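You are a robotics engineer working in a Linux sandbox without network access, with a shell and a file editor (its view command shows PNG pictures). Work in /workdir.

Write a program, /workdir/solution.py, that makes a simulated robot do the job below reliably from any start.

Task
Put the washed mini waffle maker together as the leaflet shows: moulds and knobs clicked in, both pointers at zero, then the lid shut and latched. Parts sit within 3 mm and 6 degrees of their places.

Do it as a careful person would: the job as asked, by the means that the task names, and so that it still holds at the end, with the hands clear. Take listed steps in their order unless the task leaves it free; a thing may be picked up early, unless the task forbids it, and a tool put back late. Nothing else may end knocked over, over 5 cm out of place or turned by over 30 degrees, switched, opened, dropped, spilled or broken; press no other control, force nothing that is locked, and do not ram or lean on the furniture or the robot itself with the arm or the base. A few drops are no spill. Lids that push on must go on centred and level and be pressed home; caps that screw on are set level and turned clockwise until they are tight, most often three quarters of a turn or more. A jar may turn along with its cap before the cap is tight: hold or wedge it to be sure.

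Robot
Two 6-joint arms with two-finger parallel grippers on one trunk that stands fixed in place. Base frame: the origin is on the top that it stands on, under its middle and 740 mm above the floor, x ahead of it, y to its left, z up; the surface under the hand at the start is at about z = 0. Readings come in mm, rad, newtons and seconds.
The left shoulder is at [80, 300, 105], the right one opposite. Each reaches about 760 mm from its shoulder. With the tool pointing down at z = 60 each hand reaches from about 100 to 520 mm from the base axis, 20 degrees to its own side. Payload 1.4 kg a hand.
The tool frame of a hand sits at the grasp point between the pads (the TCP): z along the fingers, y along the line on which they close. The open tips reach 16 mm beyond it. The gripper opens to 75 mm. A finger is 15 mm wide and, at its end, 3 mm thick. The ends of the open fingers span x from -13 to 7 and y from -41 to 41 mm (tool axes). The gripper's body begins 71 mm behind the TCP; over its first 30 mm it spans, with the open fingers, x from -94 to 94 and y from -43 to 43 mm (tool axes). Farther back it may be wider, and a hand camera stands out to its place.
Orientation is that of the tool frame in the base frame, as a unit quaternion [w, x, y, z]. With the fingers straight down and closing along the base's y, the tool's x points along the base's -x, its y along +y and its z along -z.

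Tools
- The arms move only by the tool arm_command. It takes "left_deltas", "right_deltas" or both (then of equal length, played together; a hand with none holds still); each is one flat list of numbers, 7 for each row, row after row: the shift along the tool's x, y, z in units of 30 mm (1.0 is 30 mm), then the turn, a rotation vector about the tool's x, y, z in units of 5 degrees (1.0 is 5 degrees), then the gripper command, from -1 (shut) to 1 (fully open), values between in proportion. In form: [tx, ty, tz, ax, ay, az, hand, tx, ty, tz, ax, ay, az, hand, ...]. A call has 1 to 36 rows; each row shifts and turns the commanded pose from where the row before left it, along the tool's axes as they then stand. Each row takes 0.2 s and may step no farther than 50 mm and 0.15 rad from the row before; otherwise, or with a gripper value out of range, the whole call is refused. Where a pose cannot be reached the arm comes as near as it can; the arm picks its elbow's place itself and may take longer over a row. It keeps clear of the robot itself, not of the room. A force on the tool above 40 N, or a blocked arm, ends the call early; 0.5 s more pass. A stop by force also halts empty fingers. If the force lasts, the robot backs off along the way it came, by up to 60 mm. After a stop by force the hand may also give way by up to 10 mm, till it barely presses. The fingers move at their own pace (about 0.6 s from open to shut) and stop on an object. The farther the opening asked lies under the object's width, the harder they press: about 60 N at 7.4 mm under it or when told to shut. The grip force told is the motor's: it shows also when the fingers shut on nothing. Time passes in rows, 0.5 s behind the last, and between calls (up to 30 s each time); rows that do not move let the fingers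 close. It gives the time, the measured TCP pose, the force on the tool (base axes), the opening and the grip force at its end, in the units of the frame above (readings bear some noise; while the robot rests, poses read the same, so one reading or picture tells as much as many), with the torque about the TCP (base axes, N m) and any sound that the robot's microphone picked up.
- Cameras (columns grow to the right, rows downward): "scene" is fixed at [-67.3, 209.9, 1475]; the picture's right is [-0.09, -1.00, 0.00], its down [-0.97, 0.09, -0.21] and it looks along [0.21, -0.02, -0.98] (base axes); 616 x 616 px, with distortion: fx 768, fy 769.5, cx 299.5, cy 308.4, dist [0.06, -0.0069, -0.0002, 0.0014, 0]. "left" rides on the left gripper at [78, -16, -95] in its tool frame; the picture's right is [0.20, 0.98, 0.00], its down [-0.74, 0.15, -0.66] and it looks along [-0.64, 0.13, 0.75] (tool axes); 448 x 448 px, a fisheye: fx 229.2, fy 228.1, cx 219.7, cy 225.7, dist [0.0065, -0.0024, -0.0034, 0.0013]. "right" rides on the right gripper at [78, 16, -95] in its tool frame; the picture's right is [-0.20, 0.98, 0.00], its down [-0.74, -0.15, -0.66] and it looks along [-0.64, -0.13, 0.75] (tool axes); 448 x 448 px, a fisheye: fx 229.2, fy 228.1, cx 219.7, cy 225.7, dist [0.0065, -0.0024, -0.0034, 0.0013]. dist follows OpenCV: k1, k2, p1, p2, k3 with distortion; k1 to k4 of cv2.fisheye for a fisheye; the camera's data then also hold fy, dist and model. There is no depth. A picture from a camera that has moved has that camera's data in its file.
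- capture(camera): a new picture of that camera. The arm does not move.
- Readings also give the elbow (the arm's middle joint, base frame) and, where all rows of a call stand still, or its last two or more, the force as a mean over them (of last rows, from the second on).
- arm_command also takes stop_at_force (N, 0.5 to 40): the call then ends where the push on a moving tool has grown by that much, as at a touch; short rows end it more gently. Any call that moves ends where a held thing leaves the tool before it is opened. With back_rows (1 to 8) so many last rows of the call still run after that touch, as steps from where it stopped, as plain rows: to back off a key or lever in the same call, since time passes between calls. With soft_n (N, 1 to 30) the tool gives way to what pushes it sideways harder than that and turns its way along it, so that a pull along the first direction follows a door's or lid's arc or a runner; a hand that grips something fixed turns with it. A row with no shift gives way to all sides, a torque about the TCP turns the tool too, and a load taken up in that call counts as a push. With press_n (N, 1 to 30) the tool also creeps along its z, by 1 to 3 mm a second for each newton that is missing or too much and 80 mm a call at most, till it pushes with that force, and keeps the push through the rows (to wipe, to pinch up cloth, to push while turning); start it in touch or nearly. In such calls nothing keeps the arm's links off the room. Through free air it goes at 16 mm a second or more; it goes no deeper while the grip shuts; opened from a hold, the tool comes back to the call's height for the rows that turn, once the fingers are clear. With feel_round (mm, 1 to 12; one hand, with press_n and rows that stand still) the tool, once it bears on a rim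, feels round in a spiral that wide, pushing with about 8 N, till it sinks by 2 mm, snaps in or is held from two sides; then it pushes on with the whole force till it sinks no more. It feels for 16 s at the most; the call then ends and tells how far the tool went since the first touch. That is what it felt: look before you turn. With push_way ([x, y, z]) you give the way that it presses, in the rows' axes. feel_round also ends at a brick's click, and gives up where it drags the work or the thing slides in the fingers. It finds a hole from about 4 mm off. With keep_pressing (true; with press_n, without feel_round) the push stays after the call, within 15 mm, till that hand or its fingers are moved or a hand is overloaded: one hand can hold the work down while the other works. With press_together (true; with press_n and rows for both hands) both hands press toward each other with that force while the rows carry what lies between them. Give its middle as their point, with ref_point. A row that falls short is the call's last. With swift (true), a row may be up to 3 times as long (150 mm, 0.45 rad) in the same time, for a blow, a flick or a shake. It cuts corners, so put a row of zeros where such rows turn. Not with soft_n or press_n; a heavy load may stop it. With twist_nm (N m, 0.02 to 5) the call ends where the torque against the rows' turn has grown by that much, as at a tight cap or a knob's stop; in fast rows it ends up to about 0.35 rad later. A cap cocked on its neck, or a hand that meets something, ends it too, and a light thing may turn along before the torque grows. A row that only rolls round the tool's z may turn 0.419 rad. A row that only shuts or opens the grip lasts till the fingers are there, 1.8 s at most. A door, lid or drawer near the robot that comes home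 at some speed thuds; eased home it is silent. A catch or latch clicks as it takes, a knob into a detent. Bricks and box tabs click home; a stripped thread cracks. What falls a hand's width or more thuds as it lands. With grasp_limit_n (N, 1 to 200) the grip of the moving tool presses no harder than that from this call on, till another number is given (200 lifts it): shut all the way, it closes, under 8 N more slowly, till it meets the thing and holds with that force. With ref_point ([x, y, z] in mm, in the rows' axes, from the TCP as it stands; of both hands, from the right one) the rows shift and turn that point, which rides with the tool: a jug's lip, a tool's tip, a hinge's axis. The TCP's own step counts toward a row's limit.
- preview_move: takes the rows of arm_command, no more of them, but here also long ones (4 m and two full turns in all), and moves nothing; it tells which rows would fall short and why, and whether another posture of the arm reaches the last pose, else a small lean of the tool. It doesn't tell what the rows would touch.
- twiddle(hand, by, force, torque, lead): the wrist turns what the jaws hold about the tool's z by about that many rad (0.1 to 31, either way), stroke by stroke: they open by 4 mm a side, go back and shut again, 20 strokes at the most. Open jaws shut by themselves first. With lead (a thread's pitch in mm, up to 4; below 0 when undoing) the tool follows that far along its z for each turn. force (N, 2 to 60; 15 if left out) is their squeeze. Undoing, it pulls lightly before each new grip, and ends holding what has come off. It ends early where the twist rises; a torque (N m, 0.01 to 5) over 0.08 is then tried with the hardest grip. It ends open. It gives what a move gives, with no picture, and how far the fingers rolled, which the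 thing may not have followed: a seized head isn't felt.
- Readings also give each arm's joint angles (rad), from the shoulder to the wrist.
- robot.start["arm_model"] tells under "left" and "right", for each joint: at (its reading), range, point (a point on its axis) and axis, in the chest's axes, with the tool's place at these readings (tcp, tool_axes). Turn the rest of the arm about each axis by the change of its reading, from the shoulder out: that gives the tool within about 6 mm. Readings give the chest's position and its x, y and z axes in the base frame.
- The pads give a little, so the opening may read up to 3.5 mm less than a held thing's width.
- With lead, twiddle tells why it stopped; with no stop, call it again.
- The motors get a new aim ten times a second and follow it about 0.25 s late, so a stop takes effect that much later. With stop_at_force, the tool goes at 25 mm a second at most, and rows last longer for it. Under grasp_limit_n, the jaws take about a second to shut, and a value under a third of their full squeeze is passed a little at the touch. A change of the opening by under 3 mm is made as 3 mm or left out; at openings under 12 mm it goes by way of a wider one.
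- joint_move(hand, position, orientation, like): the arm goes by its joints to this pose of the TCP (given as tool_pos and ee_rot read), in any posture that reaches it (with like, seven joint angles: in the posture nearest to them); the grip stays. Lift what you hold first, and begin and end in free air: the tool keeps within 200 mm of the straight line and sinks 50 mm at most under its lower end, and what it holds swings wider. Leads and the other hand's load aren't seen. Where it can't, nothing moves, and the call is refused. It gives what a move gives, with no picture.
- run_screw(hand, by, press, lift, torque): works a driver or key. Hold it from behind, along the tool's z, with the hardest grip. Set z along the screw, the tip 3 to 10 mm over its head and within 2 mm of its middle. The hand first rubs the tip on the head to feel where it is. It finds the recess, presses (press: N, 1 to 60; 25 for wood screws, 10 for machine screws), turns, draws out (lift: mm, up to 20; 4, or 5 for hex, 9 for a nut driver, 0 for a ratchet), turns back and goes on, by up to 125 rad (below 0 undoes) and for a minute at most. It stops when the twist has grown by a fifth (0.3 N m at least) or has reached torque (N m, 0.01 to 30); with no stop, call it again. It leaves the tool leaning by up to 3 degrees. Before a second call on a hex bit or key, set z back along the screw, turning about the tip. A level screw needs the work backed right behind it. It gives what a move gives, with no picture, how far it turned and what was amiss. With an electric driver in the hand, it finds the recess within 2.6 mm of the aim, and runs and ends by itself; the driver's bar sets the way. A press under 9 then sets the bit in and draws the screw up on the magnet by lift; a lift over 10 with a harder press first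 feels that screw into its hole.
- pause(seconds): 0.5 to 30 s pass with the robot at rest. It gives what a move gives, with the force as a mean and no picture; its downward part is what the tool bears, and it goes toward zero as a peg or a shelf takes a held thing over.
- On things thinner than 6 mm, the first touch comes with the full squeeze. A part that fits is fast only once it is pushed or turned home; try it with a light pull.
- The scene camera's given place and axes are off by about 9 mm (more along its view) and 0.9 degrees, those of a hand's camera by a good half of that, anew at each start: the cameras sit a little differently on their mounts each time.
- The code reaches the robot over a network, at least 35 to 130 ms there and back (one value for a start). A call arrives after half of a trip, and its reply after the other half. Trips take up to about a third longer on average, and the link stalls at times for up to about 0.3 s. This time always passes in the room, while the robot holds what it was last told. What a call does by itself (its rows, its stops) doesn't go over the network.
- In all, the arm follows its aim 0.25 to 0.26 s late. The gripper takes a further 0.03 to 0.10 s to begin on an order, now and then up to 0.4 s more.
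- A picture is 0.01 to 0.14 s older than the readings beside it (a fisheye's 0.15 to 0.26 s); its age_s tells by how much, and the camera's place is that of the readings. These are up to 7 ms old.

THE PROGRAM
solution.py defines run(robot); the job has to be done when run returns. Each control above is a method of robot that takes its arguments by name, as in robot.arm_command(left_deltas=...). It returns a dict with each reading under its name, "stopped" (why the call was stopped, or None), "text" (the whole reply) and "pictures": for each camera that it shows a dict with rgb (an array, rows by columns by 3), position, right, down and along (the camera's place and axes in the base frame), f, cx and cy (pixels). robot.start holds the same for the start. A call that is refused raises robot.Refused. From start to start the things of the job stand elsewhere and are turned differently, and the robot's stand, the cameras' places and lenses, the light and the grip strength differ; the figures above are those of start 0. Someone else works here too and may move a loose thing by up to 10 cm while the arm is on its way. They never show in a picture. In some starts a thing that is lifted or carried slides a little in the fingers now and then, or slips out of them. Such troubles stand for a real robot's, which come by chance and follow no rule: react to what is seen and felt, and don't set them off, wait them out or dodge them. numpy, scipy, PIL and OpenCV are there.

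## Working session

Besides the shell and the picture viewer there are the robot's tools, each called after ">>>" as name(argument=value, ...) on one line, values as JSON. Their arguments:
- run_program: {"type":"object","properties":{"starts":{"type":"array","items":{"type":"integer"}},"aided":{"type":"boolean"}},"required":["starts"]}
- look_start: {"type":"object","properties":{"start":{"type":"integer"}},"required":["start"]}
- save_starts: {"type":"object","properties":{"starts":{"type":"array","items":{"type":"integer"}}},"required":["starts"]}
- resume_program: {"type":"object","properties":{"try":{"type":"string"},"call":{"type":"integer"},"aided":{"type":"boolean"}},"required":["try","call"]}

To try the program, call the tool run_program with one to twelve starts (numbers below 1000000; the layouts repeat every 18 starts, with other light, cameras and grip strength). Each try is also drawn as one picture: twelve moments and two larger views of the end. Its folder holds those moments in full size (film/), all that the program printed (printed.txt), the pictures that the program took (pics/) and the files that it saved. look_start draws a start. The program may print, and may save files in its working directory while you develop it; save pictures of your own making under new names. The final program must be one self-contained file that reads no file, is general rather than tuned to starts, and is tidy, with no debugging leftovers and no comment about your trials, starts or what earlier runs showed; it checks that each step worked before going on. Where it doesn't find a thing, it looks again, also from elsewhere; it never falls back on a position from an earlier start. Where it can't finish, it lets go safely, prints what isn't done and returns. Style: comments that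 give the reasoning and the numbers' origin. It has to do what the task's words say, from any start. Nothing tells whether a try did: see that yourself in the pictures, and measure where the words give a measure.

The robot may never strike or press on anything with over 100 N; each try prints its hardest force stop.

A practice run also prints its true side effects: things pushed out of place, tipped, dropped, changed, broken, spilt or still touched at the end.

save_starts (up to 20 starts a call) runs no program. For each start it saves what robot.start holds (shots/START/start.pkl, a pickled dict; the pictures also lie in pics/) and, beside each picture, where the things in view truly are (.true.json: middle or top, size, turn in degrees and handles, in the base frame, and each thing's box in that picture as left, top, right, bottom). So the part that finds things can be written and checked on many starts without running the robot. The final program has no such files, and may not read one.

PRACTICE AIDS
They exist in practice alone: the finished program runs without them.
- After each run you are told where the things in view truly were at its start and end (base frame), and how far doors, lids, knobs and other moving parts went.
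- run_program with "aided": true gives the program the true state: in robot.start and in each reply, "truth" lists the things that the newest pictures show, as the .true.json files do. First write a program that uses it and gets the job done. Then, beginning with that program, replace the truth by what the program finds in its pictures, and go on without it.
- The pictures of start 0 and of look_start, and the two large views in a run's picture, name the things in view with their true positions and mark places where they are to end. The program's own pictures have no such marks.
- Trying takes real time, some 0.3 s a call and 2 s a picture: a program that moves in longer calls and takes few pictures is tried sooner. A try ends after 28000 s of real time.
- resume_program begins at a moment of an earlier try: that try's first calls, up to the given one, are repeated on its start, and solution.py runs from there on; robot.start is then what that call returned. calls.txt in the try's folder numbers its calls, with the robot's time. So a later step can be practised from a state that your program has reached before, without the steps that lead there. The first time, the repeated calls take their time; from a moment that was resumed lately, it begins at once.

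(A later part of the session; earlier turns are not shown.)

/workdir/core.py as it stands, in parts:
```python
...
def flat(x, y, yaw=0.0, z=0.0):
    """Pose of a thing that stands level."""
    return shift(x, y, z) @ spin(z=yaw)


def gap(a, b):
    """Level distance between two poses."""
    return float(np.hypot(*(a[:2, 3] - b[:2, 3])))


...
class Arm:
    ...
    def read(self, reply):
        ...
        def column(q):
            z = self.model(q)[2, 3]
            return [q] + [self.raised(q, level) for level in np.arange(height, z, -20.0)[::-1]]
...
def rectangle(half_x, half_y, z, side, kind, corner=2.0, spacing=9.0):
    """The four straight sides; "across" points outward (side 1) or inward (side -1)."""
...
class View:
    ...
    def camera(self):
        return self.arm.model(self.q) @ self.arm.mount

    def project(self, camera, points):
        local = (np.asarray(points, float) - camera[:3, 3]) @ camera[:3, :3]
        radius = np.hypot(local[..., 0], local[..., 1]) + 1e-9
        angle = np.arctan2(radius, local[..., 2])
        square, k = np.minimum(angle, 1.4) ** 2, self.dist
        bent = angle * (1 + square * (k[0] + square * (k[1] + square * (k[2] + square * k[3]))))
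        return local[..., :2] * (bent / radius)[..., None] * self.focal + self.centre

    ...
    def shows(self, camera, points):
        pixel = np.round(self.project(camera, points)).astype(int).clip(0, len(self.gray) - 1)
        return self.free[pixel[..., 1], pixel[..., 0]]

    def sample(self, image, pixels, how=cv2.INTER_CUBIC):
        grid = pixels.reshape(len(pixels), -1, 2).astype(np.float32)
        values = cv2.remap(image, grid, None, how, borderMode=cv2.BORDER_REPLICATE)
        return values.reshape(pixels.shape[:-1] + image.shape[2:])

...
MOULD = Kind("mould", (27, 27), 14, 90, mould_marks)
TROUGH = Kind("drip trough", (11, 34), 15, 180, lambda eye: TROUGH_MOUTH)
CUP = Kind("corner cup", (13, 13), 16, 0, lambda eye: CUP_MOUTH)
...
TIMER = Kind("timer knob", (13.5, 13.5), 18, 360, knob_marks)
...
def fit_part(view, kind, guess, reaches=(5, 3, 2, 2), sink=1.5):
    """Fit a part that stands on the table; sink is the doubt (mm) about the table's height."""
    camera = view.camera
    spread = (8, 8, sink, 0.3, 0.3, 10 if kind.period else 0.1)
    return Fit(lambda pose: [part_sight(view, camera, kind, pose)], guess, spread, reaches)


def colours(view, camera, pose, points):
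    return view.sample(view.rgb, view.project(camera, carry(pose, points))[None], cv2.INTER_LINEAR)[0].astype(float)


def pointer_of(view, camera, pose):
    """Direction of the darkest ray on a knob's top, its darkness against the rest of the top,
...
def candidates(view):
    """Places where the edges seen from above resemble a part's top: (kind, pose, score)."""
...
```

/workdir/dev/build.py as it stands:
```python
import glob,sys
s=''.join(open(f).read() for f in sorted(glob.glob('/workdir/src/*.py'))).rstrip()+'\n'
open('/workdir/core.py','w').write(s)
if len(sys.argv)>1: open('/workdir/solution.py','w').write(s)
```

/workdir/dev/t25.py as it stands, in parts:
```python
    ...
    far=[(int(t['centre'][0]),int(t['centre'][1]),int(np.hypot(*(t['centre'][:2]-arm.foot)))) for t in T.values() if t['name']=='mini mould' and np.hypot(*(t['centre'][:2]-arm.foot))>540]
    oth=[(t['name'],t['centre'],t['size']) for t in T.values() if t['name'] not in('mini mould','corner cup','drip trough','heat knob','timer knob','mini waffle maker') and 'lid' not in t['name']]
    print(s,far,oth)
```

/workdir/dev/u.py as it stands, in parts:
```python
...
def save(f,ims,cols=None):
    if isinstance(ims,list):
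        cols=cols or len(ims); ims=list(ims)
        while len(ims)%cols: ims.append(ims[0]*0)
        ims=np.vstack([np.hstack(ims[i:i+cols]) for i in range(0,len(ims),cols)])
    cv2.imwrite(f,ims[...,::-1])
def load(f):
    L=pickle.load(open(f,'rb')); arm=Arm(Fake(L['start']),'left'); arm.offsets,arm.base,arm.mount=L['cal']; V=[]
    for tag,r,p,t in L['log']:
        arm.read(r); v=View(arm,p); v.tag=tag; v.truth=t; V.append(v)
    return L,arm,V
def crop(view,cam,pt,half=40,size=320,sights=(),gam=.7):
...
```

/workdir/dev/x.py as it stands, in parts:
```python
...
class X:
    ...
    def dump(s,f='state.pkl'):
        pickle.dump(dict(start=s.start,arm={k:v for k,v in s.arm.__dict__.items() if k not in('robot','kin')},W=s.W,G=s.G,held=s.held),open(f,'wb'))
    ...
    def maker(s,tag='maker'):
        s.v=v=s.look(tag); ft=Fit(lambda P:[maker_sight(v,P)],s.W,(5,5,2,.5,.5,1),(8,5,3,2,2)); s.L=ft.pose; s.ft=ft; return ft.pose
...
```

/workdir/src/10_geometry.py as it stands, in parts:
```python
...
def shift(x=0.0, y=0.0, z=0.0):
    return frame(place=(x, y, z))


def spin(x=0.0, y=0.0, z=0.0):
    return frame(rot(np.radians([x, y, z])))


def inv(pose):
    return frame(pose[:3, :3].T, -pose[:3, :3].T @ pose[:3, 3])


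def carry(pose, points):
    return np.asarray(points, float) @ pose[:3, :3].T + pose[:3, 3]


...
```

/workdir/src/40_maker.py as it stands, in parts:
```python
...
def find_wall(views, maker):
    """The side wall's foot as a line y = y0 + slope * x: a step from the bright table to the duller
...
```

View /workdir/v/a.png

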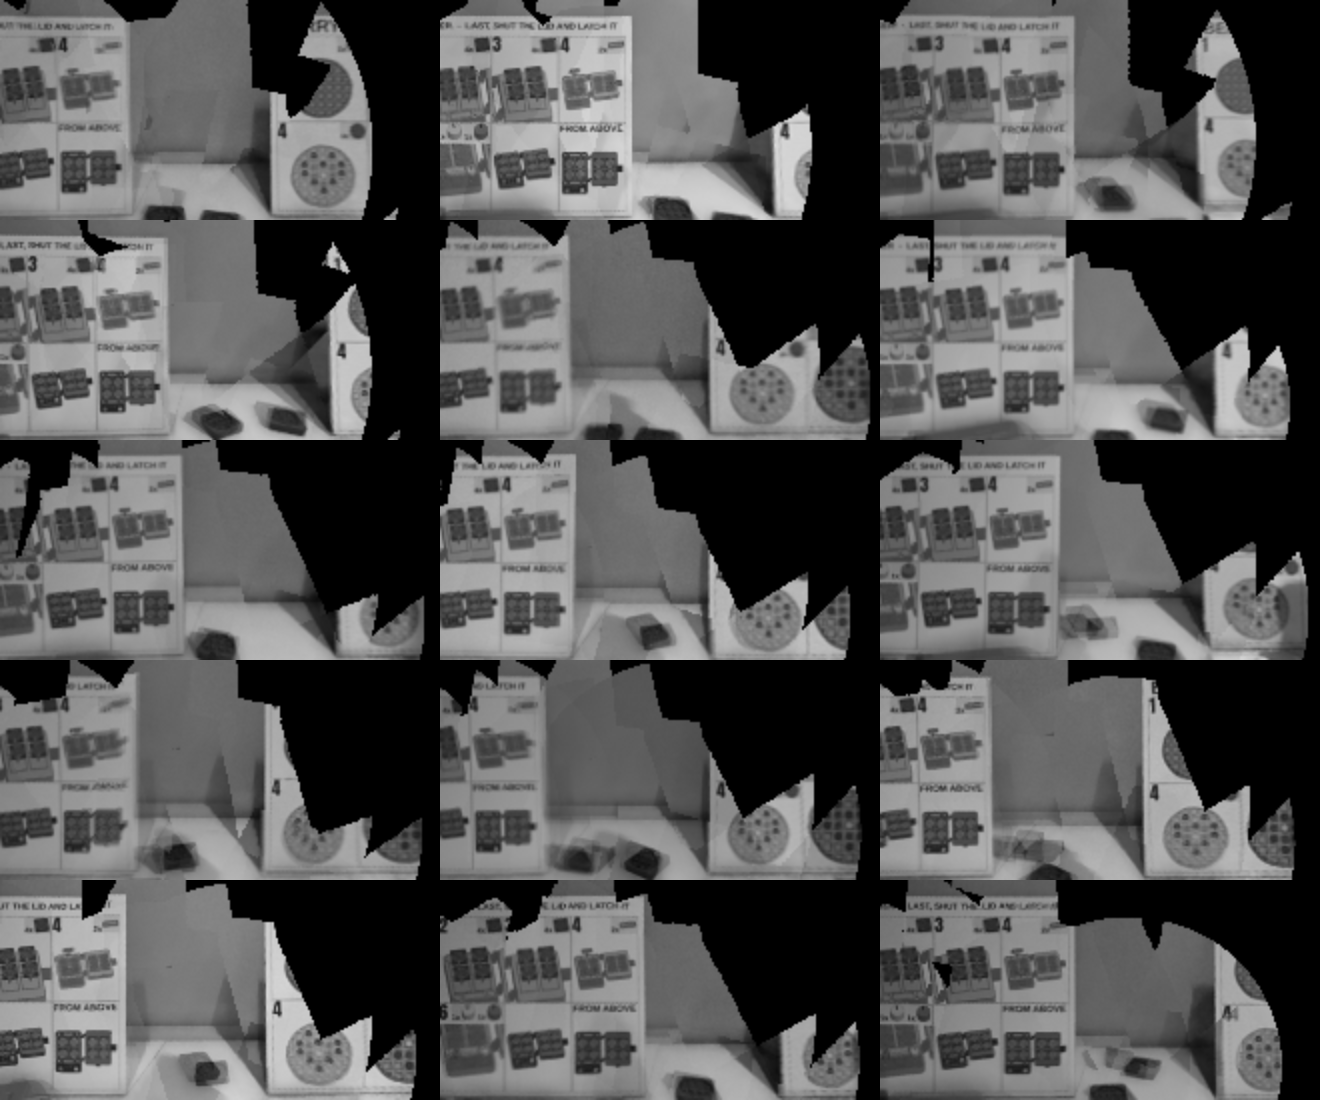

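```bash
cd /workdir
cat >> src/10_geometry.py <<'E'
# A solid is a box with rounded upright edges, as a row: the inverse of its middle's pose (12),
# its half sizes (3) and the radius of the rounding.

def solid(pose, xs, ys, zs, radius=0.0):
    low, high = np.array([xs, ys, zs], float).T
    return np.r_[inv(pose @ shift(*(low + high) / 2))[:3].ravel(), (high - low) / 2, radius]


def within(solids, points):
    """The points in the axes of each solid."""
    rows = solids[:, :12].reshape(-1, 3, 4)
    return points @ rows[:, :, :3].transpose(0, 2, 1) + rows[:, None, :, 3]


def distances(solids, points):
    """Distance of each point from the nearest solid; negative inside one."""
    def corner(a, b):
        return np.hypot(np.maximum(a, 0), np.maximum(b, 0)) + np.minimum(np.maximum(a, b), 0)
    beyond, radius = np.abs(within(solids, points)) - solids[:, None, 12:15], solids[:, 15, None]
    return corner(corner(beyond[..., 0] + radius, beyond[..., 1] + radius) - radius, beyond[..., 2]).min(0)


def hidden(solids, eye, points):
    """Which points lie behind a solid as seen from the eye."""
    if not len(solids):
        return np.zeros(len(points), bool)
    start, half = within(solids, points), solids[:, None, 12:15]
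    way = within(solids, eye[None]) - start + 1e-9
    a, b = (-half - start) / way, (half - start) / way
    enter, leave = np.minimum(a, b).max(2), np.maximum(a, b).min(2)
    return ((enter < leave) & (leave > 0) & (enter < 1)).any(0)


E
cat > dev/t28.py <<'E'
from u import *
LEAN=28.0
def find_leaflets(views, maker, wall):
    views = [view for view in views if view.camera[0, 2] > 0.2]
    lights = [np.log(view.gray + 10) for view in views]
    inks = [np.clip(cv2.GaussianBlur(light, (0, 0), 1.5) - cv2.GaussianBlur(light, (0, 0), 6), -0.2, 0.2)
            for light in lights]

    def stack(images, x, ys, ups):
        y, up = np.meshgrid(ys, ups)
        points = carry(shift(x) @ spin(y=LEAN), np.stack([0 * y, y, up], -1))
        seen = np.array([view.shows(view.camera, points) & (np.linalg.norm(points - view.camera[:3, 3], axis=2) < 420)
                         for view in views])
        return seen * np.array([view.sample(image, view.project(view.camera, points), cv2.INTER_LINEAR)
                                for view, image in zip(views, images)]), seen.sum(0)

    def agreement(x):
        ink, count = stack(inks, x, np.arange(wall - 500, wall, 3.0), np.arange(0, 300, 3.0))
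        own = (ink ** 2).sum(0)
        return ((ink.sum(0) ** 2 - own) / np.maximum(count - 1, 1)).sum() / ((own * (count > 1)).sum() + 1e-6)

    rough = max(maker[0, 3] + np.arange(100, 290, 8.0), key=agreement)
    x = max(rough + np.arange(-6, 7, 3.0), key=agreement)
    ys = np.arange(wall - 300, wall - 850, -3.0)
    light, count = stack(lights, x, ys, np.arange(90, 260, 3.0))
    light = light.sum(0) / np.maximum(count, 1)
    seen = (count > 0).sum(0) > 5
    paper = np.array([np.percentile(column[rows > 0], 80) for column, rows in zip(light.T[seen], count.T[seen])])
    dull = np.r_[0, np.cumsum(np.mean(np.percentile(paper, (20, 80))) - paper)]
    first, last = np.unravel_index(np.triu(dull - dull[:, None]).argmax(), (len(dull),) * 2)
    return agreement(x), x, ys[seen][first], ys[seen][last - 1], np.ptp(np.percentile(paper, (20, 80)))
sets=[f'runs/009_start{s}' for s in (0,4,7,10)]+[f'runs/013_start{s}' for s in (18,19,20,21,23,24,27,29,30,34)]+['runs/025_start17']
for f in sets:
    L,arm,V=load(f+'/log.pkl'); W=L['W']; V=[v for v in V if v.tag in('survey','maker')]; _,wy,_=find_wall(V,W); t0=time.time()
    r=find_leaflets(V,W,wy); print(f[-7:],np.array(r),r[2]-r[3],'px',(330-r[2])/1.5,(330-r[3])/1.5,'%.1f'%(time.time()-t0))
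E
python dev/build.py; python dev/t28.py
```

```text
_start0 [  0.73 536.73 132.44 -77.56   0.39] 210.0 px 131.70693370995613 271.7069337099561 1.1
_start4 [   0.76  545.39   38.07 -168.93    0.36] 207.0 px 194.62252665059205 332.6225266505921 1.1
_start7 [   0.75  521.78   36.39 -143.61    0.49] 180.0 px 195.74317448901152 315.74317448901155 1.0
start10 [   0.78  552.98   75.59 -164.41    0.43] 240.0 px 169.6085208078248 329.6085208078248 1.0
start18 [  0.87 673.71 142.9  -67.1    0.36] 210.0 px 124.73236864607217 264.7323686460722 0.9
start19 [   0.82  553.81   37.47 -172.53    0.39] 210.0 px 195.02100663984325 335.0210066398433 0.8
start20 [   0.82  550.83   51.92 -143.08    0.37] 195.0 px 185.38445559077059 315.3844555907706 0.8
start21 [  0.81 542.64 125.05 -72.95   0.41] 198.0 px 136.63103310596375 268.63103310596375 0.9
start23 [   0.78  529.77   58.06 -157.94    0.34] 216.0 px 181.2952969449981 325.29529694499814 0.9
start24 [  0.72 535.45 123.71 -68.29   0.37] 192.0 px 137.529330907027 265.52933090702703 0.9
start27 [  0.67 535.97 168.47 -74.53   0.46] 243.0 px 107.68923914695499 269.689239146955 0.9
start29 [  0.72 558.07 158.54 -63.46   0.46] 222.0 px 114.30476275985932 262.30476275985933 1.1
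start30 [  0.83 550.11 139.78 -67.22   0.39] 207.0 px 126.8148133515994 264.8148133515994 1.0
start34 [   0.79  549.59   19.46 -133.54    0.4 ] 153.0 px 207.02928252782704 309.02928252782704 1.1
start17 [   0.8   572.09   35.67 -171.33    0.41] 207.0 px 196.22075155046778 334.2207515504678 1.0
```

```bash
cd /workdir; python - <<'E'
s=open('dev/t28.py').read()
s=s.replace("(own * (count > 1)).sum() + 1e-6","(own * (count > 1)).sum() + 10")
s=s.replace("    return agreement(x), x,","    global PP; PP=(ys[seen],paper); print((own:=0) or '',end='')\n    return agreement(x), x,")
s+="    if f[-2:] in('20','34','18'): print(np.c_[PP[0],PP[1]][28:72:2].T)\n"
open('dev/t28.py','w').write(s)
E
python dev/t28.py
```

```text
_start0 [  0.72 533.73 132.44 -77.56   0.39] 210.0 px 131.70693370995613 271.7069337099561 1.1
_start4 [   0.75  545.39   38.07 -168.93    0.36] 207.0 px 194.62252665059205 332.6225266505921 1.1
_start7 [   0.74  521.78   36.39 -143.61    0.49] 180.0 px 195.74317448901152 315.74317448901155 1.0
start10 [   0.77  552.98   75.59 -164.41    0.43] 240.0 px 169.6085208078248 329.6085208078248 1.1
start18 [  0.7  534.71 133.9  -73.1    0.43] 207.0 px 130.73236864607216 268.7323686460722 1.0
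[[241.9  235.9  229.9  223.9  217.9  211.9  205.9  199.9  193.9  187.9  181.9  175.9  169.9  163.9  157.9  151.9  145.9  139.9  133.9  127.9  121.9  115.9 ]
 [  5.1    5.14   5.15   5.15   5.15   5.15   5.17   5.17   5.17   5.17   5.18   5.17   5.17   5.17   5.18   5.18   5.16   5.14   4.94   4.7    4.71   4.71]]
start19 [   0.8   553.81   37.47 -172.53    0.39] 210.0 px 195.02100663984325 335.0210066398433 1.0
start20 [   0.8   550.83   51.92 -143.08    0.37] 195.0 px 185.38445559077059 315.3844555907706 1.0
[[144.92 138.92 132.92 126.92 120.92 114.92 108.92 102.92  96.92  90.92  84.92  78.92  72.92  66.92  60.92  54.92  48.92  42.92  36.92  30.92  24.92  18.92]
 [  5.13   5.12   5.12   5.13   5.14   5.13   5.14   5.13   5.13   5.14   5.14   5.14   5.14   5.14   5.14   5.07   4.69   4.73   4.75   4.76   4.77   4.77]]
start21 [  0.79 542.64 125.05 -72.95   0.41] 198.0 px 136.63103310596375 268.63103310596375 1.1
start23 [   0.76  529.77   58.06 -157.94    0.34] 216.0 px 181.2952969449981 325.29529694499814 1.0
start24 [  0.7  535.45 123.71 -68.29   0.37] 192.0 px 137.529330907027 265.52933090702703 1.0
start27 [  0.65 535.97 168.47 -74.53   0.46] 243.0 px 107.68923914695499 269.689239146955 1.1
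start29 [  0.7  558.07 158.54 -63.46   0.46] 222.0 px 114.30476275985932 262.30476275985933 1.1
start30 [  0.81 550.11 139.78 -67.22   0.39] 207.0 px 126.8148133515994 264.8148133515994 1.0
start34 [   0.78  549.59   19.46 -133.54    0.4 ] 153.0 px 207.02928252782704 309.02928252782704 1.1
[[136.46 130.46 124.46 118.46 112.46 106.46 100.46  94.46  88.46  82.46  76.46  70.46  64.46  58.46  52.46  46.46  40.46  34.46  28.46  22.46  16.46  10.46]
 [  5.1    4.96   5.1    5.1    5.1    5.1    5.1    5.11   5.1    5.1    5.1    5.1    5.11   5.12   5.12   5.13   5.13   5.14   5.14   5.08   4.71   4.72]]
start17 [   0.78  572.09   35.67 -171.33    0.41] 207.0 px 196.22075155046778 334.2207515504678 1.0
```

```bash
cd /workdir; cat > dev/t29.py <<'E'
from u import *
exec(open('dev/t28.py').read().split("sets=")[0].split("from u import *")[1])
NM={'mini mould':MOULD,'drip trough':TROUGH,'corner cup':CUP,'heat knob':TIMER,'timer knob':TIMER}
sets=[f'runs/009_start{s}' for s in (0,4,7,10)]+[f'runs/013_start{s}' for s in (18,19,20,21,23,24,27,29,30,34)]
R=[]
for f in sets:
    L,arm,V=load(f+'/log.pkl'); W=L['W']; _,wy,_=find_wall(V,W); _,lx,y1,y2,_=find_leaflets(V,W,wy)
    S=np.array([solid(W,(-153,106),(-79,79),(0,42)),solid(W,(-104,104),(-262,-79),(0,42)),solid(W,(-21,21),(-294,-260),(20,33)),
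        solid(shift(lx)@spin(y=28),(-3,3),(y1,wy),(0,300)),solid(shift(lx)@spin(y=28),(-3,3),(-700,y2),(0,300)),solid(np.eye(4),(-500,900),(wy,wy+50),(0,500)),solid(np.eye(4),(750,900),(-900,900),(0,500))])
    for i,v in enumerate(V):
        tr=[(NM[t['name']],(L['G']@flat(*t['centre'][:2])),t['name']) for t in list(v.truth)+[t for w in V for t in w.truth]+list(L['start']['truth']) if t['name'] in NM]
        cam=v.camera
        for k,P,sc in candidates(v):
            if hidden(S,cam[:3,3],P[None,:3,3]+[0,0,15])[0]: continue
            pt=pointer_of(v,cam,P)
            if k is TIMER: P=P@spin(z=pt[0])
            ft=fit_part(v,k,P,sink=3); Q=ft.pose; pt=pointer_of(v,cam,Q)
            ok=[n for k2,T,n in tr if k is k2 and gap(Q,T)<25]; near=[n for k2,T,n in tr if gap(Q,T)<40]
            h=k.half; g=np.linspace(-.6,.6,5)
            inner=colours(v,cam,Q,[[a*h[0],b*h[1],k.height] for a in g for b in g])
            ring=rectangle(h[0]+7,h[1]+7,k.height/2,1,0,4,5)[:,:3]; outer=colours(v,cam,Q,ring)
            R.append(dict(f=f[-7:],i=i,k=k.name,ok=ok[0] if ok else '',near=near[0] if near else '',sc=sc,share=ft.share,count=ft.count,z=Q[2,3],dark=pt[1],even=pt[2],rgb=np.median(inner,0),spread=np.log(inner.mean(1)+10).std(),out=np.percentile(outer,70,axis=0),
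               outs=np.log(outer.mean(1)+10).std(),Q=Q,dist=np.linalg.norm(Q[:3,3]-cam[:3,3]),im=crop(v,cam,Q[:3,3]+[0,0,10],45*229/np.linalg.norm(Q[:3,3]-cam[:3,3]),64)))
pickle.dump(R,open('dev/r29.pkl','wb')); print(len(R))
E
time python dev/t29.py
cat > dev/t30.py <<'E'
from u import *
R=pickle.load(open('dev/r29.pkl','rb'))
for r in R:
    t=np.log((r['rgb']+5)/(r['out']+5)); r['rel']=t.mean(); r['warm']=t[0]-t[2]
for k in ('mould','drip trough','corner cup','timer knob'):
    for ok in sorted({r['ok'] for r in R if r['k']==k}):
        A=[r for r in R if r['k']==k and r['ok']==ok and (ok or r['share']>.55)]
        print(k,repr(ok),len(A))
        print('   ',*['%s %s'%(n,np.round(np.percentile([r[n] for r in A],[3,20,50,80,97]),2)) for n in ('sc','share','count','rel','warm','spread','outs')+(('dark','even') if k[0] in 'tc' else ())],sep='; ')
E
python dev/t30.py
```

```text
Still running in the background as job /tmp/bash_jobs.1000/3fa5e3813815 (pid 4311).
```

```bash
cat /tmp/bash_jobs.1000/3fa5e3813815/std*
```

```text
real	10m45.636s
user	10m34.733s
sys	0m8.899s
32798
mould '' 3
   ; sc [0.27 0.28 0.31 0.38 0.42]; share [0.57 0.58 0.58 0.62 0.64]; count [18.54 21.6  27.   30.   31.7 ]; rel [-1.41 -1.38 -1.33 -0.82 -0.53]; warm [-0.01  0.02  0.07  0.1   0.12]; spread [0.28 0.34 0.43 0.59 0.68]; outs [0.6  0.61 0.64 0.65 0.66]
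mould 'mini mould' 1214
   ; sc [0.26 0.33 0.45 0.62 0.8 ]; share [0.15 0.26 0.5  0.83 0.92]; count [ 6.39 14.   25.   50.   59.  ]; rel [-1.6  -1.28 -1.14 -0.94 -0.5 ]; warm [-0.03  0.04  0.08  0.12  0.25]; spread [0.11 0.17 0.27 0.43 0.62]; outs [0.09 0.33 0.49 0.59 1.18]
drip trough '' 2248
   ; sc [0.41 0.46 0.51 0.58 0.67]; share [0.56 0.58 0.64 0.75 0.89]; count [15. 20. 22. 26. 31.]; rel [-1.5  -1.22 -0.74 -0.24 -0.06]; warm [-0.15  0.01  0.07  0.13  0.35]; spread [0.05 0.12 0.22 0.37 0.56]; outs [0.12 0.24 0.47 0.57 0.72]
drip trough 'drip trough' 418
   ; sc [0.41 0.45 0.53 0.68 0.85]; share [0.22 0.39 0.56 0.9  1.  ]; count [ 8. 13. 19. 31. 36.]; rel [-1.11 -0.74 -0.39 -0.13  0.23]; warm [-0.17 -0.05  0.01  0.09  0.21]; spread [0.08 0.15 0.28 0.45 0.66]; outs [0.08 0.19 0.33 0.44 0.96]
corner cup '' 687
   ; sc [0.41 0.45 0.54 0.63 0.77]; share [0.58 0.58 0.62 0.67 0.83]; count [ 8. 12. 14. 15. 18.]; rel [-1.5  -1.3  -0.81 -0.41 -0.15]; warm [-0.24  0.01  0.1   0.21  1.21]; spread [0.07 0.14 0.21 0.35 0.52]; outs [0.12 0.24 0.42 0.57 0.7 ]; dark [0.07 0.16 0.31 0.56 0.96]; even [0.05 0.1  0.17 0.34 0.49]
corner cup 'corner cup' 646
   ; sc [0.41 0.48 0.6  0.78 0.9 ]; share [0.17 0.46 0.79 0.92 1.  ]; count [ 4. 11. 18. 22. 24.]; rel [-1.52 -1.26 -0.73 -0.43 -0.16]; warm [-0.08 -0.03  0.03  0.11  0.21]; spread [0.11 0.22 0.44 0.6  0.71]; outs [0.04 0.12 0.26 0.42 0.61]; dark [0.11 0.24 0.41 0.72 1.05]; even [0.1  0.18 0.4  0.55 0.66]
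timer knob '' 609
   ; sc [0.26 0.32 0.39 0.52 0.77]; share [0.56 0.57 0.6  0.67 0.92]; count [ 9. 18. 23. 26. 34.]; rel [-1.38 -1.01 -0.4  -0.1   0.13]; warm [-0.11 -0.02  0.02  0.08  0.54]; spread [0.1  0.16 0.25 0.42 0.64]; outs [0.08 0.26 0.44 0.56 0.93]; dark [0.11 0.23 0.4  0.71 1.24]; even [0.01 0.11 0.19 0.31 0.58]
timer knob 'heat knob' 184
   ; sc [0.27 0.44 0.6  0.68 0.73]; share [0.2  0.33 0.7  0.87 0.95]; count [ 6.49 13.   25.   35.   38.51]; rel [-1.28 -0.86 -0.61 -0.46  0.03]; warm [-0.08  0.47  1.1   1.41  1.87]; spread [0.07 0.13 0.2  0.27 0.36]; outs [0.04 0.11 0.21 0.37 0.6 ]; dark [0.07 0.27 0.55 0.74 1.09]; even [0.01 0.02 0.06 0.22 0.31]
timer knob 'timer knob' 56
   ; sc [0.29 0.42 0.5  0.58 0.68]; share [0.26 0.34 0.65 0.85 0.98]; count [ 7.65 13.   22.   33.   39.35]; rel [-0.58 -0.33  0.02  0.09  0.18]; warm [-0.07 -0.04 -0.02  0.08  0.16]; spread [0.08 0.22 0.28 0.32 0.37]; outs [0.04 0.06 0.14 0.24 0.5 ]; dark [0.13 0.33 0.71 0.95 1.21]; even [0.01 0.01 0.02 0.22 0.27]
```

```bash
cd /workdir; cat > dev/t30.py <<'E'
from u import *
R=pickle.load(open('dev/r29.pkl','rb'))
from collections import defaultdict
G=defaultdict(list)
for r in R:
    t=np.log((r['rgb']+5)/(r['out']+5)); r['rel']=t.mean(); r['warm']=t[0]-t[2]; G[r['f'],r['i']].append(r)
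K=[]
for g in G.values():
    keep=[]
    for r in sorted(g,key=lambda r:-(r['sc']+r['share'])):
        if any(o['k']==r['k'] and gap(o['Q'],r['Q'])<(45 if r['k'] in('mould','drip trough') else 28) for o in keep): continue
        keep.append(r)
    M=[r for r in keep if r['k']=='mould' and r['share']>.55]
    K+=[r for r in keep if r['k']=='mould' or not any(gap(m['Q'],r['Q'])<42 for m in M)]
pickle.dump(K,open('dev/r30.pkl','wb'))
for k in ('mould','drip trough','corner cup','timer knob'):
    for ok in sorted({r['ok'] for r in K if r['k']==k}):
        A=[r for r in K if r['k']==k and r['ok']==ok and (ok or r['share']>.55)]
        print(k,repr(ok),len(A))
        print('   ',*['%s %s'%(n,np.round(np.percentile([r[n] for r in A],[3,20,50,80,97]),2)) for n in ('sc','share','count','rel','spread','outs')+(('warm','dark','even') if k[0] in 'tc' else ())],sep='; ')
ims=[]
for k in ('drip trough','corner cup','timer knob'):
    for pos,rev in ((0,1),(1,0)):
        A=sorted([r for r in K if r['k']==k and bool(r['ok'])==pos and (not pos or r['share']>.6)],key=lambda r:r['sc']+r['share'],reverse=bool(rev))[:60]
        ims+=[r['im'] for r in A]+[A[0]['im']*0]*(60-len(A))
save('v/a.png',ims,20)
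E
python dev/t30.py
```

```text
mould '' 1
   ; sc [0.31 0.31 0.31 0.31 0.31]; share [0.64 0.64 0.64 0.64 0.64]; count [18. 18. 18. 18. 18.]; rel [-1.33 -1.33 -1.33 -1.33 -1.33]; spread [0.43 0.43 0.43 0.43 0.43]; outs [0.64 0.64 0.64 0.64 0.64]
mould 'mini mould' 749
   ; sc [0.27 0.36 0.54 0.66 0.83]; share [0.18 0.5  0.78 0.87 0.93]; count [ 6.   20.   43.   53.   60.56]; rel [-1.69 -1.3  -1.17 -1.   -0.8 ]; spread [0.1  0.15 0.21 0.33 0.6 ]; outs [0.07 0.27 0.42 0.57 1.25]
drip trough '' 767
   ; sc [0.41 0.45 0.52 0.6  0.67]; share [0.56 0.58 0.65 0.81 0.9 ]; count [14. 20. 22. 27. 32.]; rel [-1.54 -1.08 -0.55 -0.18 -0.04]; spread [0.04 0.09 0.18 0.35 0.55]; outs [0.11 0.22 0.36 0.57 0.82]
drip trough 'drip trough' 198
   ; sc [0.42 0.49 0.63 0.8  0.87]; share [0.3  0.56 0.86 0.97 1.  ]; count [10.91 18.   29.   34.   36.  ]; rel [-1.17 -0.85 -0.46 -0.1   0.26]; spread [0.08 0.16 0.27 0.47 0.66]; outs [0.08 0.15 0.3  0.41 1.07]
corner cup '' 465
   ; sc [0.41 0.45 0.55 0.66 0.79]; share [0.57 0.58 0.62 0.69 0.86]; count [ 8. 10. 14. 15. 18.]; rel [-1.52 -1.34 -1.02 -0.5  -0.16]; spread [0.07 0.13 0.21 0.35 0.54]; outs [0.09 0.22 0.39 0.57 0.71]; warm [-0.28  0.02  0.13  0.58  1.21]; dark [0.07 0.15 0.27 0.45 0.82]; even [0.05 0.1  0.16 0.27 0.48]
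corner cup 'corner cup' 452
   ; sc [0.42 0.57 0.67 0.83 0.9 ]; share [0.5  0.75 0.83 1.   1.  ]; count [10. 17. 20. 24. 24.]; rel [-1.57 -1.33 -0.93 -0.54 -0.35]; spread [0.14 0.34 0.53 0.62 0.73]; outs [0.04 0.08 0.23 0.4  0.65]; warm [-0.09 -0.04  0.03  0.11  0.22]; dark [0.13 0.28 0.45 0.77 1.03]; even [0.13 0.34 0.47 0.58 0.68]
timer knob '' 302
   ; sc [0.26 0.3  0.41 0.62 0.79]; share [0.56 0.57 0.62 0.75 0.96]; count [ 8. 13. 23. 27. 37.]; rel [-1.42 -1.16 -0.61  0.03  0.15]; spread [0.11 0.18 0.31 0.54 0.72]; outs [0.05 0.17 0.36 0.55 1.25]; warm [-0.13 -0.04  0.01  0.1   0.77]; dark [0.1  0.24 0.4  0.79 1.44]; even [0.   0.06 0.19 0.46 0.63]
timer knob 'heat knob' 119
   ; sc [0.29 0.52 0.66 0.7  0.74]; share [0.28 0.68 0.81 0.9  0.95]; count [ 8.54 24.   32.   36.   39.  ]; rel [-1.33 -0.75 -0.57 -0.49 -0.24]; spread [0.1  0.13 0.18 0.25 0.38]; outs [0.04 0.07 0.22 0.38 0.76]; warm [0.12 0.86 1.17 1.61 1.92]; dark [0.14 0.42 0.6  0.8  1.21]; even [0.01 0.02 0.02 0.1  0.29]
timer knob 'timer knob' 35
   ; sc [0.32 0.46 0.56 0.62 0.69]; share [0.38 0.62 0.78 0.91 1.  ]; count [10.04 21.   30.   34.   39.98]; rel [-0.66  0.    0.07  0.11  0.19]; spread [0.09 0.21 0.26 0.32 0.39]; outs [0.03 0.06 0.16 0.25 0.68]; warm [-0.09 -0.05 -0.02  0.03  0.15]; dark [0.19 0.72 0.88 1.04 1.29]; even [0.   0.01 0.01 0.02 0.24]
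```

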